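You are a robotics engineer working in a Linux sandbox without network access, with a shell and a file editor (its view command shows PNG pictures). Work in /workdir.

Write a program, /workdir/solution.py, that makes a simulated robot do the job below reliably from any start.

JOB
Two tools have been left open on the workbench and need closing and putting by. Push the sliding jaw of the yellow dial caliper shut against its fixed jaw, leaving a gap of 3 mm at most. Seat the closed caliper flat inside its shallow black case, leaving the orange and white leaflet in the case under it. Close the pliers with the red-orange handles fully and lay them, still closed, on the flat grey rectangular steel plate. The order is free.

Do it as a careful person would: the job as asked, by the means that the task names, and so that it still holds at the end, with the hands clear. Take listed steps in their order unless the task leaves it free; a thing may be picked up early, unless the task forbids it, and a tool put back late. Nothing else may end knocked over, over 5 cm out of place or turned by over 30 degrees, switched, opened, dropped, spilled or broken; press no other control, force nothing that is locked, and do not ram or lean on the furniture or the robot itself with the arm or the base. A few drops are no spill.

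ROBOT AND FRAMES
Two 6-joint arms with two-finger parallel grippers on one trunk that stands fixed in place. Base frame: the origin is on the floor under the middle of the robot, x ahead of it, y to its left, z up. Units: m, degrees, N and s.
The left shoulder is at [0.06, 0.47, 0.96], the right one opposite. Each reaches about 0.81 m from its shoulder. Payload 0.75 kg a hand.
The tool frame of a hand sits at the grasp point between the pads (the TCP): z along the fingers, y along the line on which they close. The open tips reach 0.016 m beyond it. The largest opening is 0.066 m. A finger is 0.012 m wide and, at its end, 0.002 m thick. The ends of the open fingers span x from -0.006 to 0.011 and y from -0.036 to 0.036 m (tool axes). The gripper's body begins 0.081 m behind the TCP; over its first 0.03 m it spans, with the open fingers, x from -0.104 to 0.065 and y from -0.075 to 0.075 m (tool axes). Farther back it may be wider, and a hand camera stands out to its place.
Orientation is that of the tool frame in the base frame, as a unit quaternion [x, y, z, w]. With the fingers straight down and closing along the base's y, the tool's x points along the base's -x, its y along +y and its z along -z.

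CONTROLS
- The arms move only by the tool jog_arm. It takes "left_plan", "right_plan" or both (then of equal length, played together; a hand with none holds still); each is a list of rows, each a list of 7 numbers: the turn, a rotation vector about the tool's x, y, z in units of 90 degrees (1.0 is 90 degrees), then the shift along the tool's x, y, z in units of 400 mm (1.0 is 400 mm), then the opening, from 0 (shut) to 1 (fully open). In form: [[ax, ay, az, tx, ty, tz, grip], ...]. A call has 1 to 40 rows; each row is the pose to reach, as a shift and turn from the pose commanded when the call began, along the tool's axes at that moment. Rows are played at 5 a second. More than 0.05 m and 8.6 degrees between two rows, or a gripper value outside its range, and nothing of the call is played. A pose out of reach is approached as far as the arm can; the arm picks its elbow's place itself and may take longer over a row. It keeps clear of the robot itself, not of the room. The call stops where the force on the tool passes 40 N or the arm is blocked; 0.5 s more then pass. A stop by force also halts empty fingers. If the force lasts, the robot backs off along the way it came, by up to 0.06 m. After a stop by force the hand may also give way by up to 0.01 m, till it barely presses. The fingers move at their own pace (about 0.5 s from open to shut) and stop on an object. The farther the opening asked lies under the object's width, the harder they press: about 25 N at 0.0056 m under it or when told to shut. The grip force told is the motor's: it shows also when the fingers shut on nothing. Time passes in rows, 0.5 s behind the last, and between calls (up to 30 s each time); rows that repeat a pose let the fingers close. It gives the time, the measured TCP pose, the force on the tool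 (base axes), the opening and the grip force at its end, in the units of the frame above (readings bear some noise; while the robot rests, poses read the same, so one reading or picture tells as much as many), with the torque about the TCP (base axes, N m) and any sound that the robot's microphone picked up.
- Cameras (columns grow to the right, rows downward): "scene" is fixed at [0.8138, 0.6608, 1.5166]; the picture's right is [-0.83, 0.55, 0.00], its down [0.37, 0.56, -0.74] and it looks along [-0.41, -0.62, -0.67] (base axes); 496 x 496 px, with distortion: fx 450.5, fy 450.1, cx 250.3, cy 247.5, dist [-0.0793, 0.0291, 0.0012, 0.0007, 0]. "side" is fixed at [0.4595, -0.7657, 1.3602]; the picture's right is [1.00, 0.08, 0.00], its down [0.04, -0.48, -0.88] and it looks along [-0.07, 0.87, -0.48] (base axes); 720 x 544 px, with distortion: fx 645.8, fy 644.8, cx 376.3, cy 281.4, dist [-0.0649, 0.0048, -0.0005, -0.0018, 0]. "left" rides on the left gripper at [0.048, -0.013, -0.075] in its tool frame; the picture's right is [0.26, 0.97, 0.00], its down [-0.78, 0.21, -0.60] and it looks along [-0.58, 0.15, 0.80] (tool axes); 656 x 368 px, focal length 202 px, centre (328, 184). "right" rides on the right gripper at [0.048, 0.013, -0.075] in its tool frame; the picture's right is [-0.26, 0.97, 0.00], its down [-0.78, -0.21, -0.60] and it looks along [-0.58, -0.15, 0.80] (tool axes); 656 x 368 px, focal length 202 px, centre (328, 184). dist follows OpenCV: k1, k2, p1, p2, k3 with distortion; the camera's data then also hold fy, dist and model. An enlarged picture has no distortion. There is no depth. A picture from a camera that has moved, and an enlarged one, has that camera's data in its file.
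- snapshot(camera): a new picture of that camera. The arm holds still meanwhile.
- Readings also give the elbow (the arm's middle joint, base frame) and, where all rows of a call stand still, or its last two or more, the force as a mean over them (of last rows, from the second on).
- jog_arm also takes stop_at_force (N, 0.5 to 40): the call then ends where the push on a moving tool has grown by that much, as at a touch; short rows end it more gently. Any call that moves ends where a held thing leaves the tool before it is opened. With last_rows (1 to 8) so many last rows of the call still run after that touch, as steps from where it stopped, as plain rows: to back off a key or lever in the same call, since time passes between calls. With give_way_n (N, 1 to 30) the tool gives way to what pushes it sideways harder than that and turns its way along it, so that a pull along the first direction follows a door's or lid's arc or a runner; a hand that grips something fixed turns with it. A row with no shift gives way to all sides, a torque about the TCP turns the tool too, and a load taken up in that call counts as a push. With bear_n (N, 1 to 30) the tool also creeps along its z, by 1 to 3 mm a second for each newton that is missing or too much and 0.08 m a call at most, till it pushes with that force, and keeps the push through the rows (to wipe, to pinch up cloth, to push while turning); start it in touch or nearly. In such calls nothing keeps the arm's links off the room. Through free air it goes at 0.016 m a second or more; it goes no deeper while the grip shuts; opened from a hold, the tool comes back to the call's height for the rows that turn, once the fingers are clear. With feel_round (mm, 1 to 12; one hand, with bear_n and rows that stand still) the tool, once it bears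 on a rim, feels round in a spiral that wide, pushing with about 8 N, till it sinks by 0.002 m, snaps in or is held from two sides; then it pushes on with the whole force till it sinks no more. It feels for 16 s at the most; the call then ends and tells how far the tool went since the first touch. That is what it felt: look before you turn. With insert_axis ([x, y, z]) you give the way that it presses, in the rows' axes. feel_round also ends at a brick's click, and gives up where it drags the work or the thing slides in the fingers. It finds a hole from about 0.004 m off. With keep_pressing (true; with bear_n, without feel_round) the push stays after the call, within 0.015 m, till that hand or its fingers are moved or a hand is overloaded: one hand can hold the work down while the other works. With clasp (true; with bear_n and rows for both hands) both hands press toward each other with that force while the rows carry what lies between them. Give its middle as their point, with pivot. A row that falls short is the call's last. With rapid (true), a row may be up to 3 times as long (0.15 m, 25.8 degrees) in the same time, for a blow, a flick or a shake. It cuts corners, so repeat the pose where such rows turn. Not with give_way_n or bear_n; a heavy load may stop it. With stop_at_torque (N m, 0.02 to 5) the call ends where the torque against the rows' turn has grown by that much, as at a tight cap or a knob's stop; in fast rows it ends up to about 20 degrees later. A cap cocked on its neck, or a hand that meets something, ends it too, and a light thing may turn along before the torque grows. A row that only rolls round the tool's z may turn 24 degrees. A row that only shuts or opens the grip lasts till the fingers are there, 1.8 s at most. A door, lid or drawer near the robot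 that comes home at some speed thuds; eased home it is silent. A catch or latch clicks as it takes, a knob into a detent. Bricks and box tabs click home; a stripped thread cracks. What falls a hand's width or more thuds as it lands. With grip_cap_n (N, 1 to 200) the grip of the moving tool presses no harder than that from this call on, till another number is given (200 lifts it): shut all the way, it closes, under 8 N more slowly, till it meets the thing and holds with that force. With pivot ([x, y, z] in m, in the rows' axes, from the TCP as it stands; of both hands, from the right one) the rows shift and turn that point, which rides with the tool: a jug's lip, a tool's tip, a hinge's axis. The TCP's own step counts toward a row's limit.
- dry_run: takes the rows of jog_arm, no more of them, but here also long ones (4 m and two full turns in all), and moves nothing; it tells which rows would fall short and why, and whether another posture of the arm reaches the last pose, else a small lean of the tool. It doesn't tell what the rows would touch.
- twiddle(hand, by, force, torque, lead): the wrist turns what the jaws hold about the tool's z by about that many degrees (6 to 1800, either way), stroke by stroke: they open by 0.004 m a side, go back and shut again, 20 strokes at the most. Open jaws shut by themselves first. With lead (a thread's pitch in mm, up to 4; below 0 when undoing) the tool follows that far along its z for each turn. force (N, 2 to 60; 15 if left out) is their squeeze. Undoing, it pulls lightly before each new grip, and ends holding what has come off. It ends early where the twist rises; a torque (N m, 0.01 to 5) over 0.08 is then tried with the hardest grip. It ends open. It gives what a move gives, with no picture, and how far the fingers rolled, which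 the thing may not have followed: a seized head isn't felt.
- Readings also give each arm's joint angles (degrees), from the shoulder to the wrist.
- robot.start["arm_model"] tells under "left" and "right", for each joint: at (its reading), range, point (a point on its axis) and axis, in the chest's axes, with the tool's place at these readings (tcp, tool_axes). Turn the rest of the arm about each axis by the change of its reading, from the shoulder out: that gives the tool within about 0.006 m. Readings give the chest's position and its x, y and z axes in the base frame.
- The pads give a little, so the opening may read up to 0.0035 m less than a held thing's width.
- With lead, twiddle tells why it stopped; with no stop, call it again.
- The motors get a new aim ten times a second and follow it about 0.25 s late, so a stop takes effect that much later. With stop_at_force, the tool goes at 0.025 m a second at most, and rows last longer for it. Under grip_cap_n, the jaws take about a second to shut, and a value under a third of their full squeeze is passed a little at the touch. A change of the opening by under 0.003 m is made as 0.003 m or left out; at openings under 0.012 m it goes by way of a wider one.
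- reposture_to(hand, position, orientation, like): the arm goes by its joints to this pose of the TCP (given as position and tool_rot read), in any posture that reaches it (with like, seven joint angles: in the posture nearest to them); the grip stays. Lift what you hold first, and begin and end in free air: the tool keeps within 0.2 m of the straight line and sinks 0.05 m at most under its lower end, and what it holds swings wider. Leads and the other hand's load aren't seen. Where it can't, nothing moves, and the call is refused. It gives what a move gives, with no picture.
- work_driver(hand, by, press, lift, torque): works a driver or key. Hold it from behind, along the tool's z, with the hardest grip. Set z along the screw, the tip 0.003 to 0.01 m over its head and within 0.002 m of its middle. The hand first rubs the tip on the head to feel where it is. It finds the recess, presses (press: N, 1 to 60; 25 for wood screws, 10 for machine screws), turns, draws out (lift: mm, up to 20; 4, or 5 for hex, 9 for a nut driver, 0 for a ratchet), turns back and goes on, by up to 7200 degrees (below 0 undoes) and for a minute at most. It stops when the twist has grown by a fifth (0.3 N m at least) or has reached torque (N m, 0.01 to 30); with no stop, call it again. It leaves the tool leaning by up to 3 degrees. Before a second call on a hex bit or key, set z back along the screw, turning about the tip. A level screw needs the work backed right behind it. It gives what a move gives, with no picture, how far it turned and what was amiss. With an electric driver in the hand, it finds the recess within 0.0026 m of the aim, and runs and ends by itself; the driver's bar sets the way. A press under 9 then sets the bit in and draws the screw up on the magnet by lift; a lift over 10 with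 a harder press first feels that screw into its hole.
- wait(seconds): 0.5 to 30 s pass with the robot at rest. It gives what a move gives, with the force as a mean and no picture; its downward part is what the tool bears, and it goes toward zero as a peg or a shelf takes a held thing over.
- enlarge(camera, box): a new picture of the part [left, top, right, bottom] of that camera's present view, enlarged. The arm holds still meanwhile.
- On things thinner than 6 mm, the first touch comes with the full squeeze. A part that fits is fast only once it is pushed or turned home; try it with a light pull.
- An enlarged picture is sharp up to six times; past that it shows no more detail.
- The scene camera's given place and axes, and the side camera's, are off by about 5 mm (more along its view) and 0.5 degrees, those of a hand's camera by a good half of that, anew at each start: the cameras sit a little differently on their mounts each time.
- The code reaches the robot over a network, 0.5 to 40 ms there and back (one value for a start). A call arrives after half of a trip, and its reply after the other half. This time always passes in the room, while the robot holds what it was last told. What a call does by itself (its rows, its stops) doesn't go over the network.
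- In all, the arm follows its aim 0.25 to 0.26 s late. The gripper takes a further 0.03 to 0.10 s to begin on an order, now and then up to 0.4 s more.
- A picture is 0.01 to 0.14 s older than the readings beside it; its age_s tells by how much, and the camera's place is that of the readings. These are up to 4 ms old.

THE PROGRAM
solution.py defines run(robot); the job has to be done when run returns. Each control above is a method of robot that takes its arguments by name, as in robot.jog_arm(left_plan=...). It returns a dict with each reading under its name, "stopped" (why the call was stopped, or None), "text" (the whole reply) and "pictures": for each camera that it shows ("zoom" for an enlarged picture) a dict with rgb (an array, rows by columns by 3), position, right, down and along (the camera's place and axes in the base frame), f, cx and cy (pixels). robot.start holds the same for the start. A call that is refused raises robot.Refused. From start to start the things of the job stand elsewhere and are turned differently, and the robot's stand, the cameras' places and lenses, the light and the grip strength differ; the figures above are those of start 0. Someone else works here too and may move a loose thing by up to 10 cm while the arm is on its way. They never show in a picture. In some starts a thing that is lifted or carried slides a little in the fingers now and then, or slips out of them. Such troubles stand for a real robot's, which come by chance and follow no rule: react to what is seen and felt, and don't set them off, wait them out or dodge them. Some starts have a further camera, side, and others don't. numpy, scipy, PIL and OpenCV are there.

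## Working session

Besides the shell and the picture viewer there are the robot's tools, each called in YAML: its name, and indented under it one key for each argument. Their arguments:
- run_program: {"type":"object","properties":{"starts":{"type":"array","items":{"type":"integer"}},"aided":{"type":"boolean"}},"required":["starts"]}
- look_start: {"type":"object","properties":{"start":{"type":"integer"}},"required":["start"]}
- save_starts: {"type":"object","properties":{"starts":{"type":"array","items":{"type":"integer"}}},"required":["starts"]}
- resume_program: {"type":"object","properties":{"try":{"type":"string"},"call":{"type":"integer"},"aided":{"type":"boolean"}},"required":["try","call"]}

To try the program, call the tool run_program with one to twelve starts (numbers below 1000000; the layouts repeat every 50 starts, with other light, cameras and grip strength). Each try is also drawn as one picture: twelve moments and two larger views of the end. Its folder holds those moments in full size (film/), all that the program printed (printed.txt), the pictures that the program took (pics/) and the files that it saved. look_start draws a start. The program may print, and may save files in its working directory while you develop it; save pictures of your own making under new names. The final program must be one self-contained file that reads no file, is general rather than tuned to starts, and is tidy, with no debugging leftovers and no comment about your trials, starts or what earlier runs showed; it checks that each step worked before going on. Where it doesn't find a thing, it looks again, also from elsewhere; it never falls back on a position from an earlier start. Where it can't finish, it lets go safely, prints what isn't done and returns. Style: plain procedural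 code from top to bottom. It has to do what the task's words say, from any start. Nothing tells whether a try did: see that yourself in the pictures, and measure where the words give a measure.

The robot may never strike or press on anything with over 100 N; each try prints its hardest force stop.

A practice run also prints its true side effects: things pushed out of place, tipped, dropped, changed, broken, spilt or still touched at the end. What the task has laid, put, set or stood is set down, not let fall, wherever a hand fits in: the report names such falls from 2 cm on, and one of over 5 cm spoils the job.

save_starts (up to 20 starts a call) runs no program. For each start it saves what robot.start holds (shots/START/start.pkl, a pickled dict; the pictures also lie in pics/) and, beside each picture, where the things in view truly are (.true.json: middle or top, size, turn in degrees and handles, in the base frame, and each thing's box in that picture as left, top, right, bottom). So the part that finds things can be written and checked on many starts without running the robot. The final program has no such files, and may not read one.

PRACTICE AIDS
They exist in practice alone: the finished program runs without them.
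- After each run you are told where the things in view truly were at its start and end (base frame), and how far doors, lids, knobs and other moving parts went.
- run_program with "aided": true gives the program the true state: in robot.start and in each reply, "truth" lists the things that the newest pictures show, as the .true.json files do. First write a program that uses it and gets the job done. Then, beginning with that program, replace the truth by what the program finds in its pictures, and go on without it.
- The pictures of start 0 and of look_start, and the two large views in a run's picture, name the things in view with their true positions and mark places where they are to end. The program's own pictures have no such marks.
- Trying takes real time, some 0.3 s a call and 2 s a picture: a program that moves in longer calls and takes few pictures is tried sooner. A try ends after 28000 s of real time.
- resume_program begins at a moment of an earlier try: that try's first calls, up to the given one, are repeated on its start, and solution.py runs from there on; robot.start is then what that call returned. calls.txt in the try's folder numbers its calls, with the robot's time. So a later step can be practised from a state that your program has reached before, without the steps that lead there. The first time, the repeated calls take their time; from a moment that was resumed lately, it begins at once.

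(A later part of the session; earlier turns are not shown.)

run_program:
  starts: [1,2,3,4,5,6,8,9,23,28,33,36]
  aided: true

```text
start 1: the program ran to its end; ended at 200 s after 180 calls; force stops 0; side effects: none; picture: runs/013_start1/film.png
truly, at the start (base frame, m): caliper slide middle [0.402, -0.123, 0.866], slid to 0.06 (shut 0.0, open 0.135); dial caliper middle [0.391, -0.136, 0.863], turned -84.0 degrees; caliper case top [0.544, -0.169, 0.864], turned -90.0 degrees; pliers handle middle [0.493, 0.128, 0.866], turned to 30.0 degrees (shut 0.0, open 32.0); pliers middle [0.456, 0.131, 0.866], turned -91.0 degrees; steel plate middle [0.736, 0.292, 0.863], turned 179.0 degrees; instruction leaflet middle [0.552, -0.136, 0.864], its own corners [[0.59, -0.2, 0.864], [0.59, -0.073, 0.864], [0.514, -0.073, 0.864], [0.514, -0.2, 0.865]], 100% lying open; caliper case middle [0.544, -0.169, 0.865], turned -90.0 degrees; big nut middle [0.4, 0.43, 0.864], turned -50.0 degrees; wire brush middle [0.606, 0.22, 0.88], turned -88.0 degrees; big nut middle [0.51, 0.435, 0.864], turned -90.0 degrees; long bolt middle [0.442, 0.481, 0.865], turned 20.0 degrees; big nut middle [0.492, 0.455, 0.864], turned -70.0 degrees; hammer middle [0.648, -0.14, 0.876], turned -93.0 degrees
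truly, at the end (base frame, m): caliper slide middle [0.533, -0.241, 0.87], slid to 0.0001 (shut 0.0, open 0.135); dial caliper middle [0.548, -0.17, 0.867], turned 89.0 degrees; caliper case top [0.543, -0.171, 0.864], turned -91.0 degrees; pliers handle middle [0.732, 0.303, 0.872], turned to 0.0 degrees (shut 0.0, open 32.0); pliers middle [0.737, 0.286, 0.872], turned -17.0 degrees; steel plate middle [0.736, 0.292, 0.863], turned 179.0 degrees; big nut middle [0.4, 0.43, 0.864], turned -50.0 degrees; long bolt middle [0.442, 0.481, 0.865], turned 20.0 degrees; caliper case middle [0.543, -0.171, 0.865], turned -91.0 degrees
truly, parts that move: caliper slide slides from 0 (shut) to 135 (open) mm: 60 at the start, -0 to 60 on the way, 0.1 at the end; pliers handle turns from 0 (shut) to 32 (open) degrees: 30 at the start, -0 to 30 on the way, 0 at the end; dial needle turns from 0 (shut) to 360 (open) degrees: 2160 at the start, -0 to 2160 on the way, 3.4 at the end; bracket bolt turns from 0 (shut) to 200 (open) degrees: 0 at the start, 0 to 0 on the way, 0 at the end; left workbench drawer slides from 0 (shut) to 544 (open) mm: 0 at the start, 0 to 0 on the way, 0 at the end; started screw turns from 0 (shut) to 1656 (open) degrees: 0 at the start, 0 to 0 on the way, 0 at the end; started nail slides from 0 (shut) to 24 (open) mm: 0 at the start, 0 to 0 on the way, 0 at the end; right workbench drawer slides from 0 (shut) to 544 (open) mm: 0 at the start, 0 to 0 on the way, 0 at the end
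Done: the caliper lies shut in its case and the pliers lie shut on the plate.

start 2: the program ran to its end; ended at 204 s after 184 calls; force stops 0; side effects: none; picture: runs/013_start2/film.png
truly, at the start (base frame, m): caliper slide middle [0.375, -0.183, 0.866], slid to 0.06 (shut 0.0, open 0.135); dial caliper middle [0.364, -0.197, 0.863], turned -82.0 degrees; caliper case top [0.494, -0.219, 0.864], turned -90.0 degrees; pliers handle middle [0.405, 0.107, 0.866], turned to 30.0 degrees (shut 0.0, open 32.0); pliers middle [0.436, 0.085, 0.866], turned 58.0 degrees; steel plate middle [0.698, 0.23, 0.863], turned -109.0 degrees; wire brush middle [0.556, 0.17, 0.88], turned -88.0 degrees; caliper case middle [0.494, -0.219, 0.865], turned -90.0 degrees; instruction leaflet middle [0.502, -0.186, 0.864], its own corners [[0.54, -0.25, 0.864], [0.54, -0.123, 0.864], [0.464, -0.123, 0.864], [0.464, -0.25, 0.865]], 100% lying open; hammer middle [0.598, -0.19, 0.876], turned -93.0 degrees; bracket bolt middle [0.657, 0.052, 0.882], turned to 0.0 degrees (shut 0.0, open 200.0); clamp bracket middle [0.665, 0.05, 0.885], turned -107.0 degrees; big nut middle [0.35, 0.38, 0.864], turned -50.0 degrees; big nut middle [0.46, 0.385, 0.864], turned -90.0 degrees; big nut middle [0.442, 0.405, 0.864], turned -70.0 degrees; started screw middle [0.7, -0.24, 0.902], turned to 0.0 degrees (shut 0.0, open 1656.0)
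truly, at the end (base frame, m): caliper slide middle [0.503, -0.147, 0.87], slid to 0.0001 (shut 0.0, open 0.135); dial caliper middle [0.492, -0.219, 0.868], turned -89.0 degrees; caliper case top [0.494, -0.219, 0.864], turned -90.0 degrees; pliers handle middle [0.703, 0.241, 0.872], turned to 0.0 degrees (shut 0.0, open 32.0); pliers middle [0.694, 0.226, 0.872], turned -62.0 degrees; steel plate middle [0.697, 0.23, 0.863], turned -109.0 degrees; big nut middle [0.35, 0.38, 0.864], turned -50.0 degrees; long bolt middle [0.392, 0.431, 0.865], turned 20.0 degrees; caliper case middle [0.494, -0.219, 0.865], turned -90.0 degrees; big nut middle [0.442, 0.405, 0.864], turned -70.0 degrees; instruction leaflet middle [0.502, -0.192, 0.864], its own corners [[0.539, -0.255, 0.864], [0.54, -0.129, 0.864], [0.464, -0.129, 0.864], [0.463, -0.255, 0.865]], 100% lying open; big nut middle [0.46, 0.385, 0.864], turned -90.0 degrees; vice screw bar middle [0.21, 0.6, 0.906], turned to 0.0 degrees (shut 0.0, open 200.0); vice jaw middle [0.285, 0.6, 0.93], slid to 0.0 (shut 0.0, open 0.08); long bolt middle [0.447, 0.468, 0.865], turned -138.0 degrees; wire brush middle [0.556, 0.17, 0.88], turned -88.0 degrees
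truly, parts that move: caliper slide slides from 0 (shut) to 135 (open) mm: 60 at the start, -0 to 60 on the way, 0.1 at the end; pliers handle turns from 0 (shut) to 32 (open) degrees: 30 at the start, -0 to 30 on the way, 0 at the end; bracket bolt turns from 0 (shut) to 200 (open) degrees: 0 at the start, 0 to 0 on the way, 0 at the end; started screw turns from 0 (shut) to 1656 (open) degrees: 0 at the start, 0 to 0 on the way, 0 at the end; started nail slides from 0 (shut) to 24 (open) mm: 0 at the start, 0 to 0 on the way, 0 at the end; vice screw bar turns from 0 (shut) to 200 (open) degrees: 0 at the start, 0 to 0 on the way, 0 at the end; vice jaw slides from 0 (shut) to 80 (open) mm: 0 at the start, 0 to 0 on the way, 0 at the end; dial needle turns from 0 (shut) to 360 (open) degrees: 2160 at the start, -0 to 2160 on the way, 2.7 at the end
Done: the caliper lies shut in its case and the pliers lie shut on the plate.

start 3: the program ran to its end; ended at 359 s after 340 calls; force stops 0; side effects: none; picture: runs/013_start3/film.png
truly, at the start (base frame, m): caliper slide middle [0.364, -0.171, 0.866], slid to 0.06 (shut 0.0, open 0.135); dial caliper middle [0.355, -0.187, 0.863], turned -70.0 degrees; caliper case top [0.494, -0.169, 0.864], turned -90.0 degrees; pliers handle middle [0.368, 0.211, 0.866], turned to 30.0 degrees (shut 0.0, open 32.0); pliers middle [0.371, 0.248, 0.866], turned 179.0 degrees; steel plate middle [0.707, 0.274, 0.863], turned -92.0 degrees; big nut middle [0.35, 0.43, 0.864], turned -50.0 degrees; wire brush middle [0.556, 0.22, 0.88], turned -88.0 degrees; instruction leaflet middle [0.502, -0.136, 0.864], its own corners [[0.54, -0.199, 0.864], [0.54, -0.073, 0.864], [0.464, -0.073, 0.864],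 [0.464, -0.199, 0.865]], 100% lying open; big nut middle [0.46, 0.435, 0.864], turned -90.0 degrees; caliper case middle [0.494, -0.169, 0.865], turned -90.0 degrees; big nut middle [0.442, 0.455, 0.864], turned -70.0 degrees; long bolt middle [0.391, 0.481, 0.865], turned 20.0 degrees; long bolt middle [0.498, 0.468, 0.865], turned -98.0 degrees; long bolt middle [0.447, 0.518, 0.865], turned -138.0 degrees; long bolt middle [0.532, 0.498, 0.865], turned -76.0 degrees
truly, at the end (base frame, m): caliper slide middle [0.481, -0.241, 0.87], slid to 0.0015 (shut 0.0, open 0.135); dial caliper middle [0.495, -0.171, 0.867], turned 90.0 degrees; caliper case top [0.491, -0.173, 0.864], turned -91.0 degrees; pliers handle middle [0.694, 0.259, 0.872], turned to 0.0 degrees (shut 0.0, open 32.0); pliers middle [0.702, 0.274, 0.872], turned 122.0 degrees; steel plate middle [0.707, 0.274, 0.863], turned -92.0 degrees; big nut middle [0.35, 0.43, 0.864], turned -50.0 degrees; caliper case middle [0.491, -0.173, 0.865], turned -91.0 degrees; instruction leaflet middle [0.499, -0.14, 0.864], its own corners [[0.537, -0.203, 0.864], [0.538, -0.077, 0.864], [0.462, -0.076, 0.864], [0.461, -0.203, 0.865]], 100% lying open; long bolt middle [0.391, 0.481, 0.865], turned 20.0 degrees; big nut middle [0.442, 0.455, 0.864], turned -70.0 degrees; big nut middle [0.46, 0.435, 0.864], turned -90.0 degrees; wire brush middle [0.556, 0.22, 0.88], turned -88.0 degrees
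truly, parts that move: caliper slide slides from 0 (shut) to 135 (open) mm: 60 at the start, -0 to 60 on the way, 1.5 at the end; pliers handle turns from 0 (shut) to 32 (open) degrees: 30 at the start, -0 to 30 on the way, 0 at the end; bracket bolt turns from 0 (shut) to 200 (open) degrees: 0 at the start, 0 to 0 on the way, 0 at the end; dial needle turns from 0 (shut) to 360 (open) degrees: 2160 at the start, -0 to 2160 on the way, 54.5 at the end; started nail slides from 0 (shut) to 24 (open) mm: 0 at the start, 0 to 0 on the way, 0 at the end; ultrasonic bath timer knob turns from 0 (shut) to 270 (open) degrees: 0 at the start, 0 to 0 on the way, 0 at the end; started screw turns from 0 (shut) to 1656 (open) degrees: 0 at the start, 0 to 0 on the way, 0 at the end; parts scale tare button slides from 0 (shut) to 2 (open) mm: -0 at the start, -0 to -0 on the way, -0 at the end
Done: the caliper lies shut in its case and the pliers lie shut on the plate.

start 4: the program ran to its end; ended at 221 s after 199 calls; force stops 0; side effects: none; picture: runs/013_start4/film.png
truly, at the start (base frame, m): caliper slide middle [0.354, -0.169, 0.866], slid to 0.06 (shut 0.0, open 0.135); dial caliper middle [0.342, -0.181, 0.863], turned -87.0 degrees; caliper case top [0.494, -0.169, 0.864], turned -90.0 degrees; pliers handle middle [0.365, 0.097, 0.866], turned to 30.0 degrees (shut 0.0, open 32.0); pliers middle [0.336, 0.12, 0.866], turned -125.0 degrees; steel plate middle [0.682, 0.274, 0.863], turned -125.0 degrees; dial needle middle [0.36, -0.17, 0.873], turned to 2160.0 degrees (shut 0.0, open 360.0); caliper case middle [0.494, -0.169, 0.865], turned -90.0 degrees; instruction leaflet middle [0.502, -0.136, 0.864], its own corners [[0.54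, -0.199, 0.864], [0.54, -0.073, 0.864], [0.464, -0.073, 0.864], [0.464, -0.199, 0.865]], 100% lying open; wire brush middle [0.556, 0.22, 0.88], turned -88.0 degrees; hammer middle [0.598, -0.14, 0.876], turned -93.0 degrees; big nut middle [0.35, 0.43, 0.864], turned -50.0 degrees; big nut middle [0.46, 0.435, 0.864], turned -90.0 degrees; big nut middle [0.442, 0.455, 0.864], turned -70.0 degrees; long bolt middle [0.391, 0.481, 0.865], turned 20.0 degrees; started screw middle [0.7, -0.19, 0.902], turned to 0.0 degrees (shut 0.0, open 1656.0)
truly, at the end (base frame, m): caliper slide middle [0.505, -0.098, 0.87], slid to 0.0 (shut 0.0, open 0.135); dial caliper middle [0.493, -0.17, 0.868], turned -90.0 degrees; caliper case top [0.494, -0.169, 0.864], turned -90.0 degrees; pliers handle middle [0.684, 0.279, 0.872], turned to 0.0 degrees (shut 0.0, open 32.0); pliers middle [0.671, 0.29, 0.872], turned -161.0 degrees; steel plate middle [0.682, 0.274, 0.863], turned -125.0 degrees; big nut middle [0.35, 0.43, 0.864], turned -50.0 degrees; caliper case middle [0.494, -0.169, 0.865], turned -90.0 degrees; instruction leaflet middle [0.502, -0.136, 0.864], its own corners [[0.54, -0.199, 0.864], [0.54, -0.073, 0.864], [0.464, -0.073, 0.864], [0.464, -0.199, 0.865]], 100% lying open; long bolt middle [0.391, 0.481, 0.865], turned 20.0 degrees; big nut middle [0.442, 0.455, 0.864], turned -70.0 degrees; big nut middle [0.46, 0.435, 0.864], turned -90.0 degrees; wire brush middle [0.556, 0.22, 0.88], turned -88.0 degrees
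truly, parts that move: caliper slide slides from 0 (shut) to 135 (open) mm: 60 at the start, -0 to 60 on the way, 0 at the end; pliers handle turns from 0 (shut) to 32 (open) degrees: 30 at the start, -0 to 30 on the way, 0 at the end; dial needle turns from 0 (shut) to 360 (open) degrees: 2160 at the start, -0 to 2160 on the way, 0 at the end; started screw turns from 0 (shut) to 1656 (open) degrees: 0 at the start, 0 to 0 on the way, 0 at the end; started nail slides from 0 (shut) to 24 (open) mm: 0 at the start, 0 to 0 on the way, 0 at the end; bracket bolt turns from 0 (shut) to 200 (open) degrees: 0 at the start, 0 to 0 on the way, 0 at the end; ultrasonic bath timer knob turns from 0 (shut) to 270 (open) degrees: 0 at the start, 0 to 0 on the way, 0 at the end; ultrasonic bath power button slides from 0 (shut) to 2 (open) mm: -0 at the start, -0 to -0 on the way, -0 at the end
Done: the caliper lies shut in its case and the pliers lie shut on the plate.

start 5: the program ran to its end; ended at 200 s after 178 calls; force stops 0; side effects: none; picture: runs/013_start5/film.png
truly, at the start (base frame, m): caliper slide middle [0.361, -0.173, 0.866], slid to 0.06 (shut 0.0, open 0.135); dial caliper middle [0.348, -0.185, 0.863], turned -87.0 degrees; caliper case top [0.494, -0.119, 0.864], turned -90.0 degrees; pliers handle middle [0.433, 0.322, 0.866], turned to 30.0 degrees (shut 0.0, open 32.0); pliers middle [0.467, 0.307, 0.866], turned 69.0 degrees; steel plate middle [0.679, 0.368, 0.863], turned 3.0 degrees; wire brush middle [0.556, 0.27, 0.88], turned -88.0 degrees; instruction leaflet middle [0.502, -0.086, 0.864], its own corners [[0.54, -0.149, 0.864], [0.54, -0.023, 0.864], [0.464, -0.023, 0.864], [0.464, -0.149, 0.865]], 100%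 lying open; caliper case middle [0.494, -0.119, 0.865], turned -90.0 degrees; big nut middle [0.35, 0.48, 0.864], turned -50.0 degrees; big nut middle [0.46, 0.485, 0.864], turned -90.0 degrees; big nut middle [0.442, 0.505, 0.864], turned -70.0 degrees; long bolt middle [0.391, 0.531, 0.865], turned 20.0 degrees; bracket bolt middle [0.657, 0.152, 0.882], turned to 0.0 degrees (shut 0.0, open 200.0); long bolt middle [0.498, 0.518, 0.865], turned -98.0 degrees; hammer middle [0.598, -0.09, 0.876], turned -93.0 degrees
truly, at the end (base frame, m): caliper slide middle [0.484, -0.19, 0.87], slid to 0.0005 (shut 0.0, open 0.135); dial caliper middle [0.499, -0.119, 0.867], turned 89.0 degrees; caliper case top [0.496, -0.119, 0.864], turned -91.0 degrees; pliers handle middle [0.672, 0.377, 0.872], turned to 0.0 degrees (shut 0.0, open 32.0); pliers middle [0.681, 0.362, 0.872], turned -2.0 degrees; steel plate middle [0.679, 0.368, 0.863], turned 3.0 degrees; big nut middle [0.35, 0.48, 0.864], turned -50.0 degrees; caliper case middle [0.496, -0.119, 0.865], turned -91.0 degrees; instruction leaflet middle [0.504, -0.086, 0.864], its own corners [[0.541, -0.15, 0.864], [0.543, -0.024, 0.864], [0.467, -0.022, 0.864], [0.465, -0.148, 0.865]], 100% lying open; wire brush middle [0.556, 0.27, 0.88], turned -88.0 degrees; long bolt middle [0.391, 0.531, 0.865], turned 20.0 degrees
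truly, parts that move: caliper slide slides from 0 (shut) to 135 (open) mm: 60 at the start, -0 to 60 on the way, 0.5 at the end; pliers handle turns from 0 (shut) to 32 (open) degrees: 30 at the start, -0 to 30 on the way, 0 at the end; bracket bolt turns from 0 (shut) to 200 (open) degrees: 0 at the start, 0 to 0 on the way, 0 at the end; started nail slides from 0 (shut) to 24 (open) mm: 0 at the start, 0 to 0 on the way, 0 at the end; started screw turns from 0 (shut) to 1656 (open) degrees: 0 at the start, 0 to 0 on the way, 0 at the end; dial needle turns from 0 (shut) to 360 (open) degrees: 2160 at the start, -0 to 2160 on the way, 17.4 at the end; left workbench drawer slides from 0 (shut) to 544 (open) mm: 0 at the start, 0 to 0 on the way, 0 at the end; ultrasonic bath power button slides from 0 (shut) to 2 (open) mm: -0 at the start, -0 to -0 on the way, -0 at the end
Done: the caliper lies shut in its case and the pliers lie shut on the plate.

start 6: the program ran to its end; ended at 199 s after 179 calls; force stops 0; side effects: none; picture: runs/013_start6/film.png
truly, at the start (base frame, m): caliper slide middle [0.395, -0.13, 0.866], slid to 0.06 (shut 0.0, open 0.135); dial caliper middle [0.379, -0.139, 0.863], turned -103.0 degrees; caliper case top [0.494, -0.119, 0.864], turned -90.0 degrees; pliers handle middle [0.418, 0.338, 0.866], turned to 30.0 degrees (shut 0.0, open 32.0); pliers middle [0.456, 0.344, 0.866], turned 101.0 degrees; steel plate middle [0.67, 0.34, 0.863], turned -81.0 degrees; big nut middle [0.35, 0.48, 0.864], turned -50.0 degrees; caliper case middle [0.494, -0.119, 0.865], turned -90.0 degrees; instruction leaflet middle [0.502, -0.086, 0.864], its own corners [[0.54, -0.15, 0.864], [0.54, -0.023, 0.864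], [0.464, -0.023, 0.864], [0.464, -0.15, 0.865]], 100% lying open; big nut middle [0.46, 0.485, 0.864], turned -90.0 degrees; big nut middle [0.442, 0.505, 0.864], turned -70.0 degrees; long bolt middle [0.392, 0.531, 0.865], turned 20.0 degrees; wire brush middle [0.556, 0.27, 0.88], turned -88.0 degrees; long bolt middle [0.498, 0.518, 0.865], turned -98.0 degrees; long bolt middle [0.447, 0.568, 0.865], turned -138.0 degrees; long bolt middle [0.532, 0.548, 0.865], turned -76.0 degrees
truly, at the end (base frame, m): caliper slide middle [0.481, -0.192, 0.87], slid to 0.0009 (shut 0.0, open 0.135); dial caliper middle [0.497, -0.122, 0.867], turned 88.0 degrees; caliper case top [0.493, -0.12, 0.864], turned -90.0 degrees; pliers handle middle [0.674, 0.349, 0.872], turned to 0.0 degrees (shut 0.0, open 32.0); pliers middle [0.669, 0.332, 0.872], turned -48.0 degrees; steel plate middle [0.67, 0.34, 0.863], turned -81.0 degrees; big nut middle [0.35, 0.48, 0.864], turned -50.0 degrees; caliper case middle [0.493, -0.12, 0.865], turned -90.0 degrees; instruction leaflet middle [0.501, -0.087, 0.864], its own corners [[0.539, -0.15, 0.864], [0.54, -0.024, 0.864], [0.464, -0.024, 0.864], [0.463, -0.15, 0.865]], 100% lying open; wire brush middle [0.556, 0.27, 0.88], turned -88.0 degrees; long bolt middle [0.392, 0.531, 0.865], turned 20.0 degrees
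truly, parts that move: caliper slide slides from 0 (shut) to 135 (open) mm: 60 at the start, -0 to 60 on the way, 0.9 at the end; pliers handle turns from 0 (shut) to 32 (open) degrees: 30 at the start, -0 to 30 on the way, 0 at the end; dial needle turns from 0 (shut) to 360 (open) degrees: 2160 at the start, -0 to 2160 on the way, 34.2 at the end; bracket bolt turns from 0 (shut) to 200 (open) degrees: 0 at the start, 0 to 0 on the way, 0 at the end; started nail slides from 0 (shut) to 24 (open) mm: 0 at the start, 0 to 0 on the way, 0 at the end; ultrasonic bath timer knob turns from 0 (shut) to 270 (open) degrees: 0 at the start, 0 to 0 on the way, 0 at the end; ultrasonic bath power button slides from 0 (shut) to 2 (open) mm: -0 at the start, -0 to -0 on the way, -0 at the end; started screw turns from 0 (shut) to 1656 (open) degrees: 0 at the start, 0 to 0 on the way, 0 at the end
Done: the caliper lies shut in its case and the pliers lie shut on the plate.

start 8: the program ran to its end; ended at 188 s after 177 calls; force stops 0; side effects: none; picture: runs/013_start8/film.png
truly, at the start (base frame, m): caliper slide middle [0.318, -0.101, 0.866], slid to 0.06 (shut 0.0, open 0.135); dial caliper middle [0.306, -0.115, 0.863], turned -83.0 degrees; caliper case top [0.444, -0.169, 0.864], turned -90.0 degrees; pliers handle middle [0.379, 0.283, 0.866], turned to 30.0 degrees (shut 0.0, open 32.0); pliers middle [0.415, 0.294, 0.866], turned 110.0 degrees; steel plate middle [0.629, 0.273, 0.863], turned 97.0 degrees; instruction leaflet middle [0.452, -0.136, 0.864], its own corners [[0.49, -0.199, 0.864], [0.49, -0.073, 0.864], [0.414, -0.073, 0.864], [0.414, -0.2, 0.865]], 100% lying open; caliper case middle [0.444, -0.169, 0.865],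 turned -90.0 degrees; big nut middle [0.3, 0.43, 0.864], turned -50.0 degrees; wire brush middle [0.506, 0.22, 0.88], turned -88.0 degrees; big nut middle [0.41, 0.435, 0.864], turned -90.0 degrees; big nut middle [0.392, 0.455, 0.864], turned -70.0 degrees; long bolt middle [0.342, 0.481, 0.865], turned 20.0 degrees; long bolt middle [0.448, 0.468, 0.865], turned -98.0 degrees; long bolt middle [0.397, 0.518, 0.865], turned -138.0 degrees; hammer middle [0.548, -0.14, 0.876], turned -93.0 degrees
truly, at the end (base frame, m): caliper slide middle [0.451, -0.099, 0.87], slid to 0.0 (shut 0.0, open 0.135); dial caliper middle [0.439, -0.171, 0.868], turned -89.0 degrees; caliper case top [0.443, -0.17, 0.864], turned -90.0 degrees; pliers handle middle [0.628, 0.257, 0.872], turned to 0.0 degrees (shut 0.0, open 32.0); pliers middle [0.635, 0.273, 0.872], turned 127.0 degrees; steel plate middle [0.629, 0.273, 0.863], turned 97.0 degrees; big nut middle [0.3, 0.43, 0.864], turned -50.0 degrees; caliper case middle [0.443, -0.17, 0.865], turned -90.0 degrees; instruction leaflet middle [0.451, -0.137, 0.864], its own corners [[0.49, -0.2, 0.864], [0.488, -0.074, 0.864], [0.412, -0.075, 0.864], [0.414, -0.201, 0.865]], 100% lying open; long bolt middle [0.342, 0.481, 0.865], turned 20.0 degrees; big nut middle [0.41, 0.435, 0.864], turned -90.0 degrees; big nut middle [0.392, 0.455, 0.864], turned -70.0 degrees; wire brush middle [0.506, 0.22, 0.88], turned -88.0 degrees; long bolt middle [0.448, 0.468, 0.865], turned -98.0 degrees; hammer middle [0.548, -0.14, 0.876], turned -93.0 degrees; long bolt middle [0.397, 0.518, 0.865], turned -138.0 degrees
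truly, parts that move: caliper slide slides from 0 (shut) to 135 (open) mm: 60 at the start, -0 to 60 on the way, 0 at the end; pliers handle turns from 0 (shut) to 32 (open) degrees: 30 at the start, -0 to 30 on the way, 0 at the end; bracket bolt turns from 0 (shut) to 200 (open) degrees: 0 at the start, 0 to 0 on the way, 0 at the end; started nail slides from 0 (shut) to 24 (open) mm: 0 at the start, 0 to 0 on the way, 0 at the end; dial needle turns from 0 (shut) to 360 (open) degrees: 2160 at the start, -0 to 2160 on the way, 0 at the end; ultrasonic bath timer knob turns from 0 (shut) to 270 (open) degrees: 0 at the start, 0 to 0 on the way, 0 at the end; ultrasonic bath power button slides from 0 (shut) to 2 (open) mm: -0 at the start, -0 to -0 on the way, -0 at the end; started screw turns from 0 (shut) to 1656 (open) degrees: 0 at the start, 0 to 0 on the way, 0 at the end
Done: the caliper lies shut in its case and the pliers lie shut on the plate.

start 9: the program ran to its end; ended at 200 s after 182 calls; force stops 0; side effects: none; picture: runs/013_start9/film.png
truly, at the start (base frame, m): caliper slide middle [0.403, -0.141, 0.866], slid to 0.06 (shut 0.0, open 0.135); dial caliper middle [0.391, -0.153, 0.863], turned -86.0 degrees; caliper case top [0.494, -0.169, 0.864], turned -90.0 degrees; pliers handle middle [0.411, 0.065, 0.866], turned to 30.0 degrees (shut 0.0, open 32.0); pliers middle [0.386, 0.037, 0.866], turned -40.0 degrees; steel plate middle [0.663, 0.291, 0.863], turned 85.0 degrees; caliper case middle [0.494, -0.169, 0.865], turned -90.0 degrees; instruction leaflet middle [0.502, -0.136, 0.864], its own corners [[0.54, -0.199, 0.864], [0.54, -0.073, 0.864], [0.464, -0.073, 0.864], [0.464, -0.199, 0.865]],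 100% lying open; wire brush middle [0.556, 0.22, 0.88], turned -88.0 degrees; hammer middle [0.598, -0.14, 0.876], turned -93.0 degrees; big nut middle [0.35, 0.43, 0.864], turned -50.0 degrees; bracket bolt middle [0.657, 0.102, 0.882], turned to 0.0 degrees (shut 0.0, open 200.0); big nut middle [0.46, 0.435, 0.864], turned -90.0 degrees; clamp bracket middle [0.665, 0.1, 0.885], turned -107.0 degrees; big nut middle [0.442, 0.455, 0.864], turned -70.0 degrees
truly, at the end (base frame, m): caliper slide middle [0.499, -0.102, 0.87], slid to 0.0 (shut 0.0, open 0.135); dial caliper middle [0.487, -0.174, 0.868], turned -90.0 degrees; caliper case top [0.492, -0.17, 0.864], turned -90.0 degrees; pliers handle middle [0.666, 0.303, 0.872], turned to 0.0 degrees (shut 0.0, open 32.0); pliers middle [0.657, 0.288, 0.872], turned -61.0 degrees; steel plate middle [0.662, 0.291, 0.863], turned 85.0 degrees; big nut middle [0.35, 0.43, 0.864], turned -50.0 degrees; caliper case middle [0.492, -0.17, 0.865], turned -90.0 degrees; long bolt middle [0.391, 0.481, 0.865], turned 20.0 degrees; instruction leaflet middle [0.499, -0.137, 0.864], its own corners [[0.537, -0.201, 0.864], [0.537, -0.074, 0.864], [0.461, -0.074, 0.864], [0.461, -0.201, 0.865]], 100% lying open; big nut middle [0.442, 0.455, 0.864], turned -70.0 degrees; big nut middle [0.46, 0.435, 0.864], turned -90.0 degrees; wire brush middle [0.556, 0.22, 0.88], turned -88.0 degrees
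truly, parts that move: caliper slide slides from 0 (shut) to 135 (open) mm: 60 at the start, -0 to 60 on the way, 0 at the end; pliers handle turns from 0 (shut) to 32 (open) degrees: 30 at the start, -0 to 30 on the way, 0 at the end; bracket bolt turns from 0 (shut) to 200 (open) degrees: 0 at the start, 0 to 0 on the way, 0 at the end; dial needle turns from 0 (shut) to 360 (open) degrees: 2160 at the start, -0 to 2160 on the way, 0 at the end; started nail slides from 0 (shut) to 24 (open) mm: 0 at the start, 0 to 0 on the way, 0 at the end; ultrasonic bath timer knob turns from 0 (shut) to 270 (open) degrees: 0 at the start, 0 to 0 on the way, 0 at the end; started screw turns from 0 (shut) to 1656 (open) degrees: 0 at the start, 0 to 0 on the way, 0 at the end; ultrasonic bath power button slides from 0 (shut) to 2 (open) mm: -0 at the start, -0 to -0 on the way, -0 at the end
Done: the caliper lies shut in its case and the pliers lie shut on the plate.

start 23: the program ran to its end; ended at 200 s after 181 calls; force stops 0; side effects: none; picture: runs/013_start23/film.png
truly, at the start (base frame, m): caliper slide middle [0.439, -0.234, 0.866], slid to 0.06 (shut 0.0, open 0.135); dial caliper middle [0.424, -0.243, 0.863], turned -99.0 degrees; caliper case top [0.544, -0.169, 0.864], turned -90.0 degrees; pliers handle middle [0.385, 0.213, 0.866], turned to 29.9 degrees (shut 0.0, open 32.0); pliers middle [0.39, 0.176, 0.866], turned 10.0 degrees; steel plate middle [0.738, 0.274, 0.863], turned -102.0 degrees; caliper case middle [0.544, -0.169, 0.865], turned -90.0 degrees; instruction leaflet middle [0.552, -0.136, 0.864], its own corners [[0.59, -0.199, 0.864], [0.59, -0.073, 0.864], [0.514, -0.073, 0.864], [0.514, -0.199, 0.865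]], 100% lying open; big nut middle [0.4, 0.43, 0.864], turned -50.0 degrees; wire brush middle [0.606, 0.22, 0.88], turned -88.0 degrees; hammer middle [0.648, -0.14, 0.876], turned -93.0 degrees; long bolt middle [0.441, 0.481, 0.865], turned 20.0 degrees
truly, at the end (base frame, m): caliper slide middle [0.532, -0.241, 0.87], slid to 0.0016 (shut 0.0, open 0.135); dial caliper middle [0.546, -0.171, 0.867], turned 89.0 degrees; caliper case top [0.542, -0.17, 0.864], turned -91.0 degrees; pliers handle middle [0.739, 0.285, 0.872], turned to 0.0 degrees (shut 0.0, open 32.0); pliers middle [0.735, 0.268, 0.872], turned -44.0 degrees; steel plate middle [0.738, 0.274, 0.863], turned -102.0 degrees; big nut middle [0.4, 0.43, 0.864], turned -50.0 degrees; long bolt middle [0.441, 0.481, 0.865], turned 20.0 degrees; caliper case middle [0.542, -0.17, 0.865], turned -91.0 degrees
truly, parts that move: caliper slide slides from 0 (shut) to 135 (open) mm: 60 at the start, -0 to 60 on the way, 1.6 at the end; pliers handle turns from 0 (shut) to 32 (open) degrees: 29.9 at the start, -0 to 29.9 on the way, 0 at the end; dial needle turns from 0 (shut) to 360 (open) degrees: 2160 at the start, -0 to 2160 on the way, 57.5 at the end; bracket bolt turns from 0 (shut) to 200 (open) degrees: 0 at the start, 0 to 0 on the way, 0 at the end; left workbench drawer slides from 0 (shut) to 544 (open) mm: 0 at the start, 0 to 0 on the way, 0 at the end; started screw turns from 0 (shut) to 1656 (open) degrees: 0 at the start, 0 to 0 on the way, 0 at the end; right workbench drawer slides from 0 (shut) to 544 (open) mm: 0 at the start, 0 to 0 on the way, 0 at the end; parts scale tare button slides from 0 (shut) to 2 (open) mm: -0 at the start, -0 to -0 on the way, -0 at the end
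Done: the caliper lies shut in its case and the pliers lie shut on the plate.

start 28: the program ran to its end; ended at 199 s after 183 calls; force stops 0; side effects: none; picture: runs/013_start28/film.png
truly, at the start (base frame, m): caliper slide middle [0.436, -0.07, 0.866], slid to 0.06 (shut 0.0, open 0.135); dial caliper middle [0.423, -0.082, 0.863], turned -92.0 degrees; caliper case top [0.544, -0.119, 0.864], turned -90.0 degrees; pliers handle middle [0.455, 0.381, 0.866], turned to 30.0 degrees (shut 0.0, open 32.0); pliers middle [0.492, 0.382, 0.866], turned 94.0 degrees; steel plate middle [0.709, 0.321, 0.863], turned 98.0 degrees; instruction leaflet middle [0.552, -0.086, 0.864], its own corners [[0.59, -0.15, 0.864], [0.59, -0.023, 0.864], [0.514, -0.023, 0.864], [0.514, -0.15, 0.865]], 100% lying open; caliper case middle [0.544, -0.119, 0.865], turned -90.0 degrees; big nut middle [0.4, 0.48, 0.864], turned -50.0 degrees; wire brush middle [0.606, 0.27, 0.88], turned -88.0 degrees; long bolt middle [0.442, 0.531, 0.865], turned 20.0 degrees; big nut middle [0.51, 0.485, 0.864], turned -90.0 degrees; big nut middle [0.492, 0.505, 0.864], turned -70.0 degrees; hammer middle [0.648, -0.09, 0.876], turned -93.0 degrees; long bolt middle [0.548, 0.518, 0.865], turned -98.0 degrees; long bolt middle [0.497, 0.568, 0.865], turned -138.0 degrees
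truly, at the end (base frame, m): caliper slide middle [0.551, -0.049, 0.87], slid to 0.0 (shut 0.0, open 0.135); dial caliper middle [0.536, -0.121, 0.868], turned -91.0 degrees; caliper case top [0.539, -0.123, 0.864], turned -89.0 degrees; pliers handle middle [0.708, 0.332, 0.872], turned to 0.0 degrees (shut 0.0, open 32.0); pliers middle [0.704, 0.315, 0.872], turned -48.0 degrees; steel plate middle [0.707, 0.32, 0.863], turned 99.0 degrees; big nut middle [0.4, 0.48, 0.864], turned -50.0 degrees
truly, parts that move: caliper slide slides from 0 (shut) to 135 (open) mm: 60 at the start, -0 to 60 on the way, 0 at the end; pliers handle turns from 0 (shut) to 32 (open) degrees: 30 at the start, -0 to 30 on the way, 0 at the end; dial needle turns from 0 (shut) to 360 (open) degrees: 2160 at the start, -0 to 2160.1 on the way, 0 at the end; bracket bolt turns from 0 (shut) to 200 (open) degrees: 0 at the start, 0 to 0 on the way, 0 at the end; left workbench drawer slides from 0 (shut) to 544 (open) mm: 0 at the start, 0 to 0 on the way, 0 at the end; started nail slides from 0 (shut) to 24 (open) mm: 0 at the start, 0 to 0 on the way, 0 at the end; started screw turns from 0 (shut) to 1656 (open) degrees: 0 at the start, 0 to 0 on the way, 0 at the end; right workbench drawer slides from 0 (shut) to 544 (open) mm: 0 at the start, 0 to 0 on the way, 0 at the end
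Done: the caliper lies shut in its case and the pliers lie shut on the plate.

start 33: the program ran to its end; ended at 231 s after 214 calls; force stops 0; side effects: none; picture: runs/013_start33/film.png
truly, at the start (base frame, m): caliper slide middle [0.388, -0.293, 0.866], slid to 0.06 (shut 0.0, open 0.135); dial caliper middle [0.375, -0.304, 0.863], turned -90.0 degrees; caliper case top [0.494, -0.219, 0.864], turned -90.0 degrees; pliers handle middle [0.318, 0.266, 0.866], turned to 30.0 degrees (shut 0.0, open 32.0); pliers middle [0.339, 0.296, 0.866], turned 147.0 degrees; steel plate middle [0.709, 0.235, 0.863], turned 89.0 degrees; wire brush middle [0.556, 0.17, 0.88], turned -88.0 degrees; big nut middle [0.35, 0.38, 0.864], turned -50.0 degrees; big nut middle [0.46, 0.385, 0.864], turned -90.0 degrees; big nut middle [0.442, 0.405, 0.864], turned -70.0 degrees; bracket bolt middle [0.657, 0.052, 0.882], turned to 0.0 degrees (shut 0.0, open 200.0); long bolt middle [0.392, 0.431, 0.865], turned 20.0 degrees; long bolt middle [0.498, 0.418, 0.865], turned -98.0 degrees; instruction leaflet middle [0.502, -0.186, 0.864], its own corners [[0.54, -0.25, 0.864], [0.54, -0.123, 0.864], [0.464, -0.123, 0.864], [0.464, -0.25, 0.865]], 100% lying open; clamp bracket middle [0.665, 0.05, 0.885], turned -107.0 degrees; caliper case middle [0.494, -0.219, 0.865], turned -90.0 degrees
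truly, at the end (base frame, m): caliper slide middle [0.505, -0.146, 0.87], slid to 0.0 (shut 0.0, open 0.135); dial caliper middle [0.49, -0.218, 0.868], turned -91.0 degrees; caliper case top [0.494, -0.219, 0.864], turned -90.0 degrees; pliers handle middle [0.707, 0.252, 0.872], turned to 0.0 degrees (shut 0.0, open 32.0); pliers middle [0.706, 0.269, 0.872], turned 151.0 degrees; steel plate middle [0.709, 0.235, 0.863], turned 89.0 degrees; big nut middle [0.35, 0.38, 0.864], turned -50.0 degrees; long bolt middle [0.392, 0.431, 0.865], turned 20.0 degrees; caliper case middle [0.494, -0.219, 0.865], turned -90.0 degrees; instruction leaflet middle [0.502, -0.186, 0.864], its own corners [[0.54, -0.25, 0.864], [0.54, -0.123, 0.864], [0.464, -0.123, 0.864], [0.464, -0.25, 0.865]], 100% lying open; big nut middle [0.442, 0.405, 0.864], turned -70.0 degrees; big nut middle [0.46, 0.385, 0.864], turned -90.0 degrees; vice screw bar middle [0.21, 0.6, 0.906], turned to 0.0 degrees (shut 0.0, open 200.0); vice jaw middle [0.285, 0.6, 0.93], slid to 0.0 (shut 0.0, open 0.08)
truly, parts that move: caliper slide slides from 0 (shut) to 135 (open) mm: 60 at the start, -0 to 60 on the way, 0 at the end; pliers handle turns from 0 (shut) to 32 (open) degrees: 30 at the start, -0 to 30 on the way, 0 at the end; bracket bolt turns from 0 (shut) to 200 (open) degrees: 0 at the start, 0 to 0 on the way, 0 at the end; vice screw bar turns from 0 (shut) to 200 (open) degrees: 0 at the start, 0 to 0 on the way, 0 at the end; vice jaw slides from 0 (shut) to 80 (open) mm: 0 at the start, 0 to 0 on the way, 0 at the end; dial needle turns from 0 (shut) to 360 (open) degrees: 2160 at the start, -0 to 2160.1 on the way, 0 at the end; started screw turns from 0 (shut) to 1656 (open)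 degrees: 0 at the start, 0 to 0 on the way, 0 at the end; started nail slides from 0 (shut) to 24 (open) mm: 0 at the start, 0 to 0 on the way, 0 at the end
Done: the caliper lies shut in its case and the pliers lie shut on the plate.

start 36: the program ran to its end; ended at 263 s after 257 calls; force stops 0; side effects: none; picture: runs/013_start36/film.png
truly, at the start (base frame, m): caliper slide middle [0.358, -0.025, 0.866], slid to 0.06 (shut 0.0, open 0.135); dial caliper middle [0.342, -0.034, 0.863], turned -103.0 degrees; caliper case top [0.494, -0.119, 0.864], turned -90.0 degrees; pliers handle middle [0.393, 0.215, 0.866], turned to 30.0 degrees (shut 0.0, open 32.0); pliers middle [0.418, 0.243, 0.866], turned 140.0 degrees; steel plate middle [0.69, 0.34, 0.863], turned -102.0 degrees; dial needle middle [0.364, -0.028, 0.873], turned to 2160.0 degrees (shut 0.0, open 360.0); instruction leaflet middle [0.502, -0.086, 0.864], its own corners [[0.54, -0.15, 0.864], [0.54, -0.023, 0.864], [0.464, -0.023, 0.864], [0.464, -0.149, 0.865]], 100% lying open; caliper case middle [0.494, -0.119, 0.865], turned -90.0 degrees; wire brush middle [0.556, 0.27, 0.88], turned -88.0 degrees; big nut middle [0.35, 0.48, 0.864], turned -50.0 degrees; big nut middle [0.46, 0.485, 0.864], turned -90.0 degrees; big nut middle [0.442, 0.505, 0.864], turned -70.0 degrees; long bolt middle [0.392, 0.531, 0.865], turned 20.0 degrees; hammer middle [0.598, -0.09, 0.876], turned -93.0 degrees; long bolt middle [0.498, 0.518, 0.865], turned -98.0 degrees
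truly, at the end (base frame, m): caliper slide middle [0.494, -0.054, 0.87], slid to 0.0 (shut 0.0, open 0.135); dial caliper middle [0.484, -0.126, 0.868], turned -88.0 degrees; caliper case top [0.485, -0.124, 0.864], turned -88.0 degrees; pliers handle middle [0.671, 0.326, 0.872], turned to 0.0 degrees (shut 0.0, open 32.0); pliers middle [0.68, 0.341, 0.872], turned 118.0 degrees; steel plate middle [0.69, 0.34, 0.863], turned -102.0 degrees; big nut middle [0.35, 0.48, 0.864], turned -50.0 degrees; caliper case middle [0.485, -0.124, 0.865], turned -88.0 degrees; instruction leaflet middle [0.491, -0.092, 0.864], its own corners [[0.531, -0.153, 0.864], [0.526, -0.027, 0.864], [0.45, -0.03, 0.864], [0.455, -0.156, 0.865]], 100% lying open; wire brush middle [0.556, 0.27, 0.88], turned -88.0 degrees; long bolt middle [0.392, 0.531, 0.865], turned 20.0 degrees
truly, parts that move: caliper slide slides from 0 (shut) to 135 (open) mm: 60 at the start, -0 to 60 on the way, 0 at the end; pliers handle turns from 0 (shut) to 32 (open) degrees: 30 at the start, -0 to 30 on the way, 0 at the end; dial needle turns from 0 (shut) to 360 (open) degrees: 2160 at the start, -0 to 2160 on the way, 0 at the end; started nail slides from 0 (shut) to 24 (open) mm: 0 at the start, 0 to 0 on the way, 0 at the end; bracket bolt turns from 0 (shut) to 200 (open) degrees: 0 at the start, 0 to 0 on the way, 0 at the end; started screw turns from 0 (shut) to 1656 (open) degrees: 0 at the start, 0 to 0 on the way, 0 at the end; left workbench drawer slides from 0 (shut) to 544 (open) mm: 0 at the start, 0 to 0 on the way, 0 at the end; ultrasonic bath power button slides from 0 (shut) to 2 (open) mm: -0 at the start, -0 to -0 on the way, -0 at the end
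Done: the caliper lies shut in its case and the pliers lie shut on the plate.
```

```bash
cd /workdir && python rs.py 013; grep -v "  sink\|  up\|   cand\| carry " runs/013_start3/notes.txt | cut -c1-150 | sed -n 8,75p
```

```text
013_start1 181 plans ['0.56 right (180, 5)', '2.76 left (0, 36)'] doubt 0 else 0 notlaid 0 grips ['36.7', '36.7'] tilt 4 over ['-4.78', '-3.73'] moved []
013_start2 185 plans ['0.14 right (180, 15)', '3.55 left (0, 42)'] doubt 0 else 1 notlaid 0 grips ['36.5', '35.5'] tilt 4 over ['-5.33', '5.15'] moved []
013_start23 182 plans ['0.407 right (0, 10)', '3.93 left (0, 42)'] doubt 0 else 1 notlaid 0 grips ['36.5', '35.1'] tilt 3 over ['-5.02', '12.4'] moved []
013_start28 184 plans ['1.69 right (180, 35)', '1.71 left (0, 36)'] doubt 0 else 0 notlaid 0 grips ['36.6', '36.6'] tilt 3 over ['-3.09', '-8.82'] moved ['caliper case 6mm 1d']
013_start3 341 plans ['0.326 right (0, 10)', '0.327 right (0, 10)', '0.00592 right (0, 10)', '0.00657 right (0, 10)', '2.82 left (180, 42)'] doubt 1 else 0 notlaid 0 grips ['36.4', '36.7', '36.7', '43.1', '37.5'] tilt 3 over ['-5.81', '-5.02', '-4.89', '-5.93'] moved ['caliper case 5mm -1d']
013_start33 215 plans ['0.128 right (180, 15)', '0.136 right (180, 15)', '5.58 left (180, 30)'] doubt 1 else 0 notlaid 0 grips ['36.4', '42.6', '36.0'] tilt 3 over ['-4.95', '20.2'] moved []
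013_start36 258 plans ['0.765 right (180, 25)', '2.43 left (180, 33)'] doubt 0 else 0 notlaid 0 grips ['36.7', '41.9', '36.0'] tilt 5 over ['0.854', '2.88', '-3.03', '1.16'] moved ['caliper case 10mm 2d']
013_start4 200 plans ['0.341 right (180, 20)', '1.59 left (180, 33)'] doubt 0 else 0 notlaid 0 grips ['36.6', '41.4', '35.6'] tilt 3 over ['-4.31', '-4.82'] moved []
013_start5 179 plans ['0.36 right (0, 10)', '0.581 left (0, 24)'] doubt 0 else 0 notlaid 0 grips ['36.6', '35.0'] tilt 3 over ['-5.68', '-2.71'] moved []
013_start6 180 plans ['0.417 right (180, 5)', '1.03 left (0, 27)'] doubt 0 else 0 notlaid 0 grips ['36.5', '35.3'] tilt 3 over ['-4.32', '-8.83'] moved []
  stop stopped in row 1 (left hand): the held thing left the tool; the commanded pose is now the measured one
013_start8 178 plans ['0.0745 right (180, 10)', '0.415 left (180, 21)'] doubt 0 else 0 notlaid 0 grips ['36.5', '51.9'] tilt 3 over ['-5.72', '-5.77'] moved []
013_start9 183 plans ['0.309 right (180, 20)', '0.955 left (0, 27)'] doubt 0 else 0 notlaid 0 grips ['36.5', '35.5'] tilt 4 over ['-4.01', '-5.15'] moved []
plan 0.326 right (0, 10) [500.3 -171.9 4.5][90.3 0.0 0.0] gap 0.0 share 0.00 len 0.00
 43 hover    [365.1 -175.5 83.8]  lag [3.4 0.4 -3.4] F [-10 -11  -4] open 54.0 q [ 87  -9  80 120] 
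close caliper [357.5 -188.6 0.0][-70.3 -0.0 0.0] gap 60.0 share 1.00 len 0.49
        truth [0.355, -0.187, 0.863] -70 0 0.06
 46 hover    [367.9 -173.5 36.0]  lag [0.3 -1.0 -7.2] F [1 2 6] open 54.0 q [ 92  -9  72 122] 
doubt caliper [349.6 -199.0 -0.0][-68.1 -0.0 -0.0] gap 55.6 share 0.15 len 0.47
close caliper [350.5 -183.3 0.0][-71.2 -0.0 0.0] gap 29.8 share 0.36 len 0.68
        truth [0.376, -0.262, 0.863] -71 0 0.06
find case [497.3 -172.2 -0.0][90.3 0.0 0.0] gap 0.0 share 0.83 len 0.67
        truth [0.494, -0.169, 0.865] -90 0 
find caliper [377.5 -263.4 0.0][-71.2 0.0 0.0] gap 60.0 share 1.00 len 0.69
        truth [0.376, -0.262, 0.863] -71 0 0.06
state caliper 142 0.06 the caliper: not shut
plan 0.327 right (0, 10) [500.3 -172.2 4.5][90.3 0.0 0.0] gap 0.0 share 0.00 len 0.00
 56 hover    [385.2 -249.7 84.0]  lag [3.9 -1.1 -3.6] F [-11  -9  -3] open 54.0 q [ 96 -10  76 112] 
close caliper [378.1 -264.1 -0.0][-70.9 -0.0 0.0] gap 60.0 share 0.99 len 0.48
        truth [0.376, -0.262, 0.863] -71 0 0.06
 59 hover    [390.4 -246.8 35.8]  lag [-1.4 -3.3 -7.0] F [1 2 6] open 54.0 q [101 -10  68 114] 
close caliper [378.2 -264.3 -0.0][-71.1 -0.0 -0.0] gap 59.9 share 1.00 len 0.47
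        truth [0.376, -0.262, 0.863] -71 0 0.06
 70 touched  [389.7 -250.4 1.5] err [0.9 0.1 0.7][0.0 -0.2 0.1] lag [-2.7 -2.3 -11.5] F [ 4  4 20] open 54.6 q [104 -11  62 115] 
 76 gripped  [387.7 -251.2 6.1] err [-1.1 -0.7 5.2][-0.6 0.7 -0.1] lag [2.3 0.8 6.3] F [ 0 -1  1] open 36.4 q [103 -11  64 115] 
 78 slid     [371.4 -191.2 4.9]  lag [-5.2 1.0 -14.9] F [ -8 -12  13] open 36.7 q [ 97 -11  66 122] 
close caliper [379.0 -261.2 -0.0][-71.5 0.0 -0.0] gap -0.1 share 0.93 len 0.46
        truth [0.377, -0.259, 0.864] -71 0 -0
 81 relaxed  [372.9 -188.4 4.7]  lag [-1.8 -2.3 -14.7] F [-12 -12  11] open 36.7 q [ 96 -10  66 122] 
 82 lifted   [368.3 -192.4 71.8]  lag [1.8 1.2 12.3] F [ 0  0 -9] open 36.4 q [ 88  -9  81 120] 
held caliper [376.4 -262.8 70.6][-71.4 -0.8 -3.0] gap -0.1 share 0.99 len 0.82
        truth [0.375, -0.261, 0.934] -71 3 0
held caliper [498.8 -175.7 65.8][89.9 3.3 -0.2] gap -0.2 share 0.90 len 0.44
        truth [0.497, -0.172, 0.931] 91 1 0
target [495.5 -171.6 -0.0][89.6 0.0 0.0] gap 0.0 share 0.84 len 0.74
        truth [0.494, -0.169, 0.865] -90 0 
 98 sunk     [483.5 -239.3 32.2] err [-0.2 -0.4 24.8][-0.0 -0.3 -0.2] lag [-0.6 0.1 -7.0] F [3 1 5] open 36.4 q [ 83  10  67 -68] 
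held caliper [497.5 -171.5 24.2][89.7 3.6 0.3] gap -0.2 share 0.93 len 0.43
        truth [0.496, -0.168, 0.89] 90 0 0
target [495.2 -171.6 -0.0][89.6 0.0 0.0] gap 0.0 share 0.74 len 0.62
        truth [0.494, -0.169, 0.865] -90 0 
109 sunk     [484.8 -236.7 9.0] err [1.2 2.4 1.4][0.7 -0.5 -0.4] lag [-2.0 -4.2 -11.9] F [10  4 15] open 36.7 q [ 86  11  62 -69] 
held caliper [498.8 -169.8 -0.0][89.9 3.0 -0.3] gap 2.3 share 0.93 len 0.45
        truth [0.498, -0.168, 0.868] 90 0 0.0022
target [495.9 -170.0 -0.0][89.8 0.0 0.0] gap 0.0 share 0.54 len 0.50
        truth [0.494, -0.169, 0.865] -90 0 
overhang -5.81
113 slid     [484.2 -237.3 6.7]  lag [-1.8 -10.2 -11.4] F [13  9 14] open 36.7 q [ 86  12  62 -70] 
close caliper [498.2 -170.1 4.5][90.1 0.0 -0.0] gap -0.3 share 0.94 len 0.44
        truth [0.498, -0.168, 0.868] 90 0 -0
116 relaxed  [484.3 -235.1 7.0]  lag [0.0 -2.7 -11.5] F [-14  -7   8] open 36.4 q [ 86  12  62 -70] 
117 opened   [484.0 -235.1 6.8]  lag [0.3 -2.7 -11.3] F [-1 -1  0] open 48.4 q [ 86  12  63 -70] 
119 risen    [480.8 -238.1 31.4]  lag [2.6 -0.3 16.8] F [ 1  0 -8] open 48.4 q [ 81  10  70 -69] 
close caliper [500.0 -170.3 4.5][90.2 0.0 0.0] gap 2.9 share 0.94 len 0.58
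        truth [0.498, -0.169, 0.867] 90 0 0.0029
find case [497.3 -171.9 -0.0][90.5 0.0 -0.0] gap 0.0 share 0.82 len 0.67
        truth [0.494, -0.169, 0.865] -90 0 
find caliper [500.2 -170.8 4.5][89.8 0.0 0.0] gap 2.9 share 0.84 len 0.61
        truth [0.498, -0.169, 0.867] 90 0 0.0029
state caliper -4.55 0.00292 the caliper: not shut
plan 0.00592 right (0, 10) [500.3 -171.9 4.5][90.5 0.0 -0.0] gap 0.0 share 0.00 len 0.00
128 hover    [482.1 -236.9 85.4]  lag [3.5 -1.8 -1.0] F [-15  -6  -5] open 48.4 q [ 79  10  74 -66] 
close caliper [499.8 -170.7 4.5][90.0 0.0 0.0] gap 3.0 share 0.92 len 0.64
        truth [0.498, -0.169, 0.867] 90 0 0.0029
131 hover    [486.1 -234.1 38.8]  lag [-0.7 -2.8 -5.6] F [3 1 6] open 48.4 q [ 83  10  67 -67] 
close caliper [500.1 -170.0 4.5][90.0 0.0 0.0] gap 2.8 share 0.92 len 0.61
        truth [0.498, -0.169, 0.867] 90 0 0.0029
141 touched  [487.4 -236.4 5.5] err [1.9 0.3 0.1][0.1 -0.2 -0.4] lag [-1.5 -2.4 -8.6] F [12  4 14] open 48.4 q [ 85  10  62 -68] 
148 gripped  [485.5 -236.9 8.7] err [-0.0 -0.2 3.4][-0.2 0.4 0.0] lag [2.3 -0.3 12.2] F [5 3 0] open 36.7 q [ 85  10  64 -68] 
150 slid     [487.3 -239.3 8.5]  lag [-1.2 -8.1 -11.6] F [12  9 15] open 36.7 q [ 86  10  62 -69] 
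close caliper [500.7 -171.0 4.5][91.2 0.0 -0.0] gap -0.2 share 0.86 len 0.45
```

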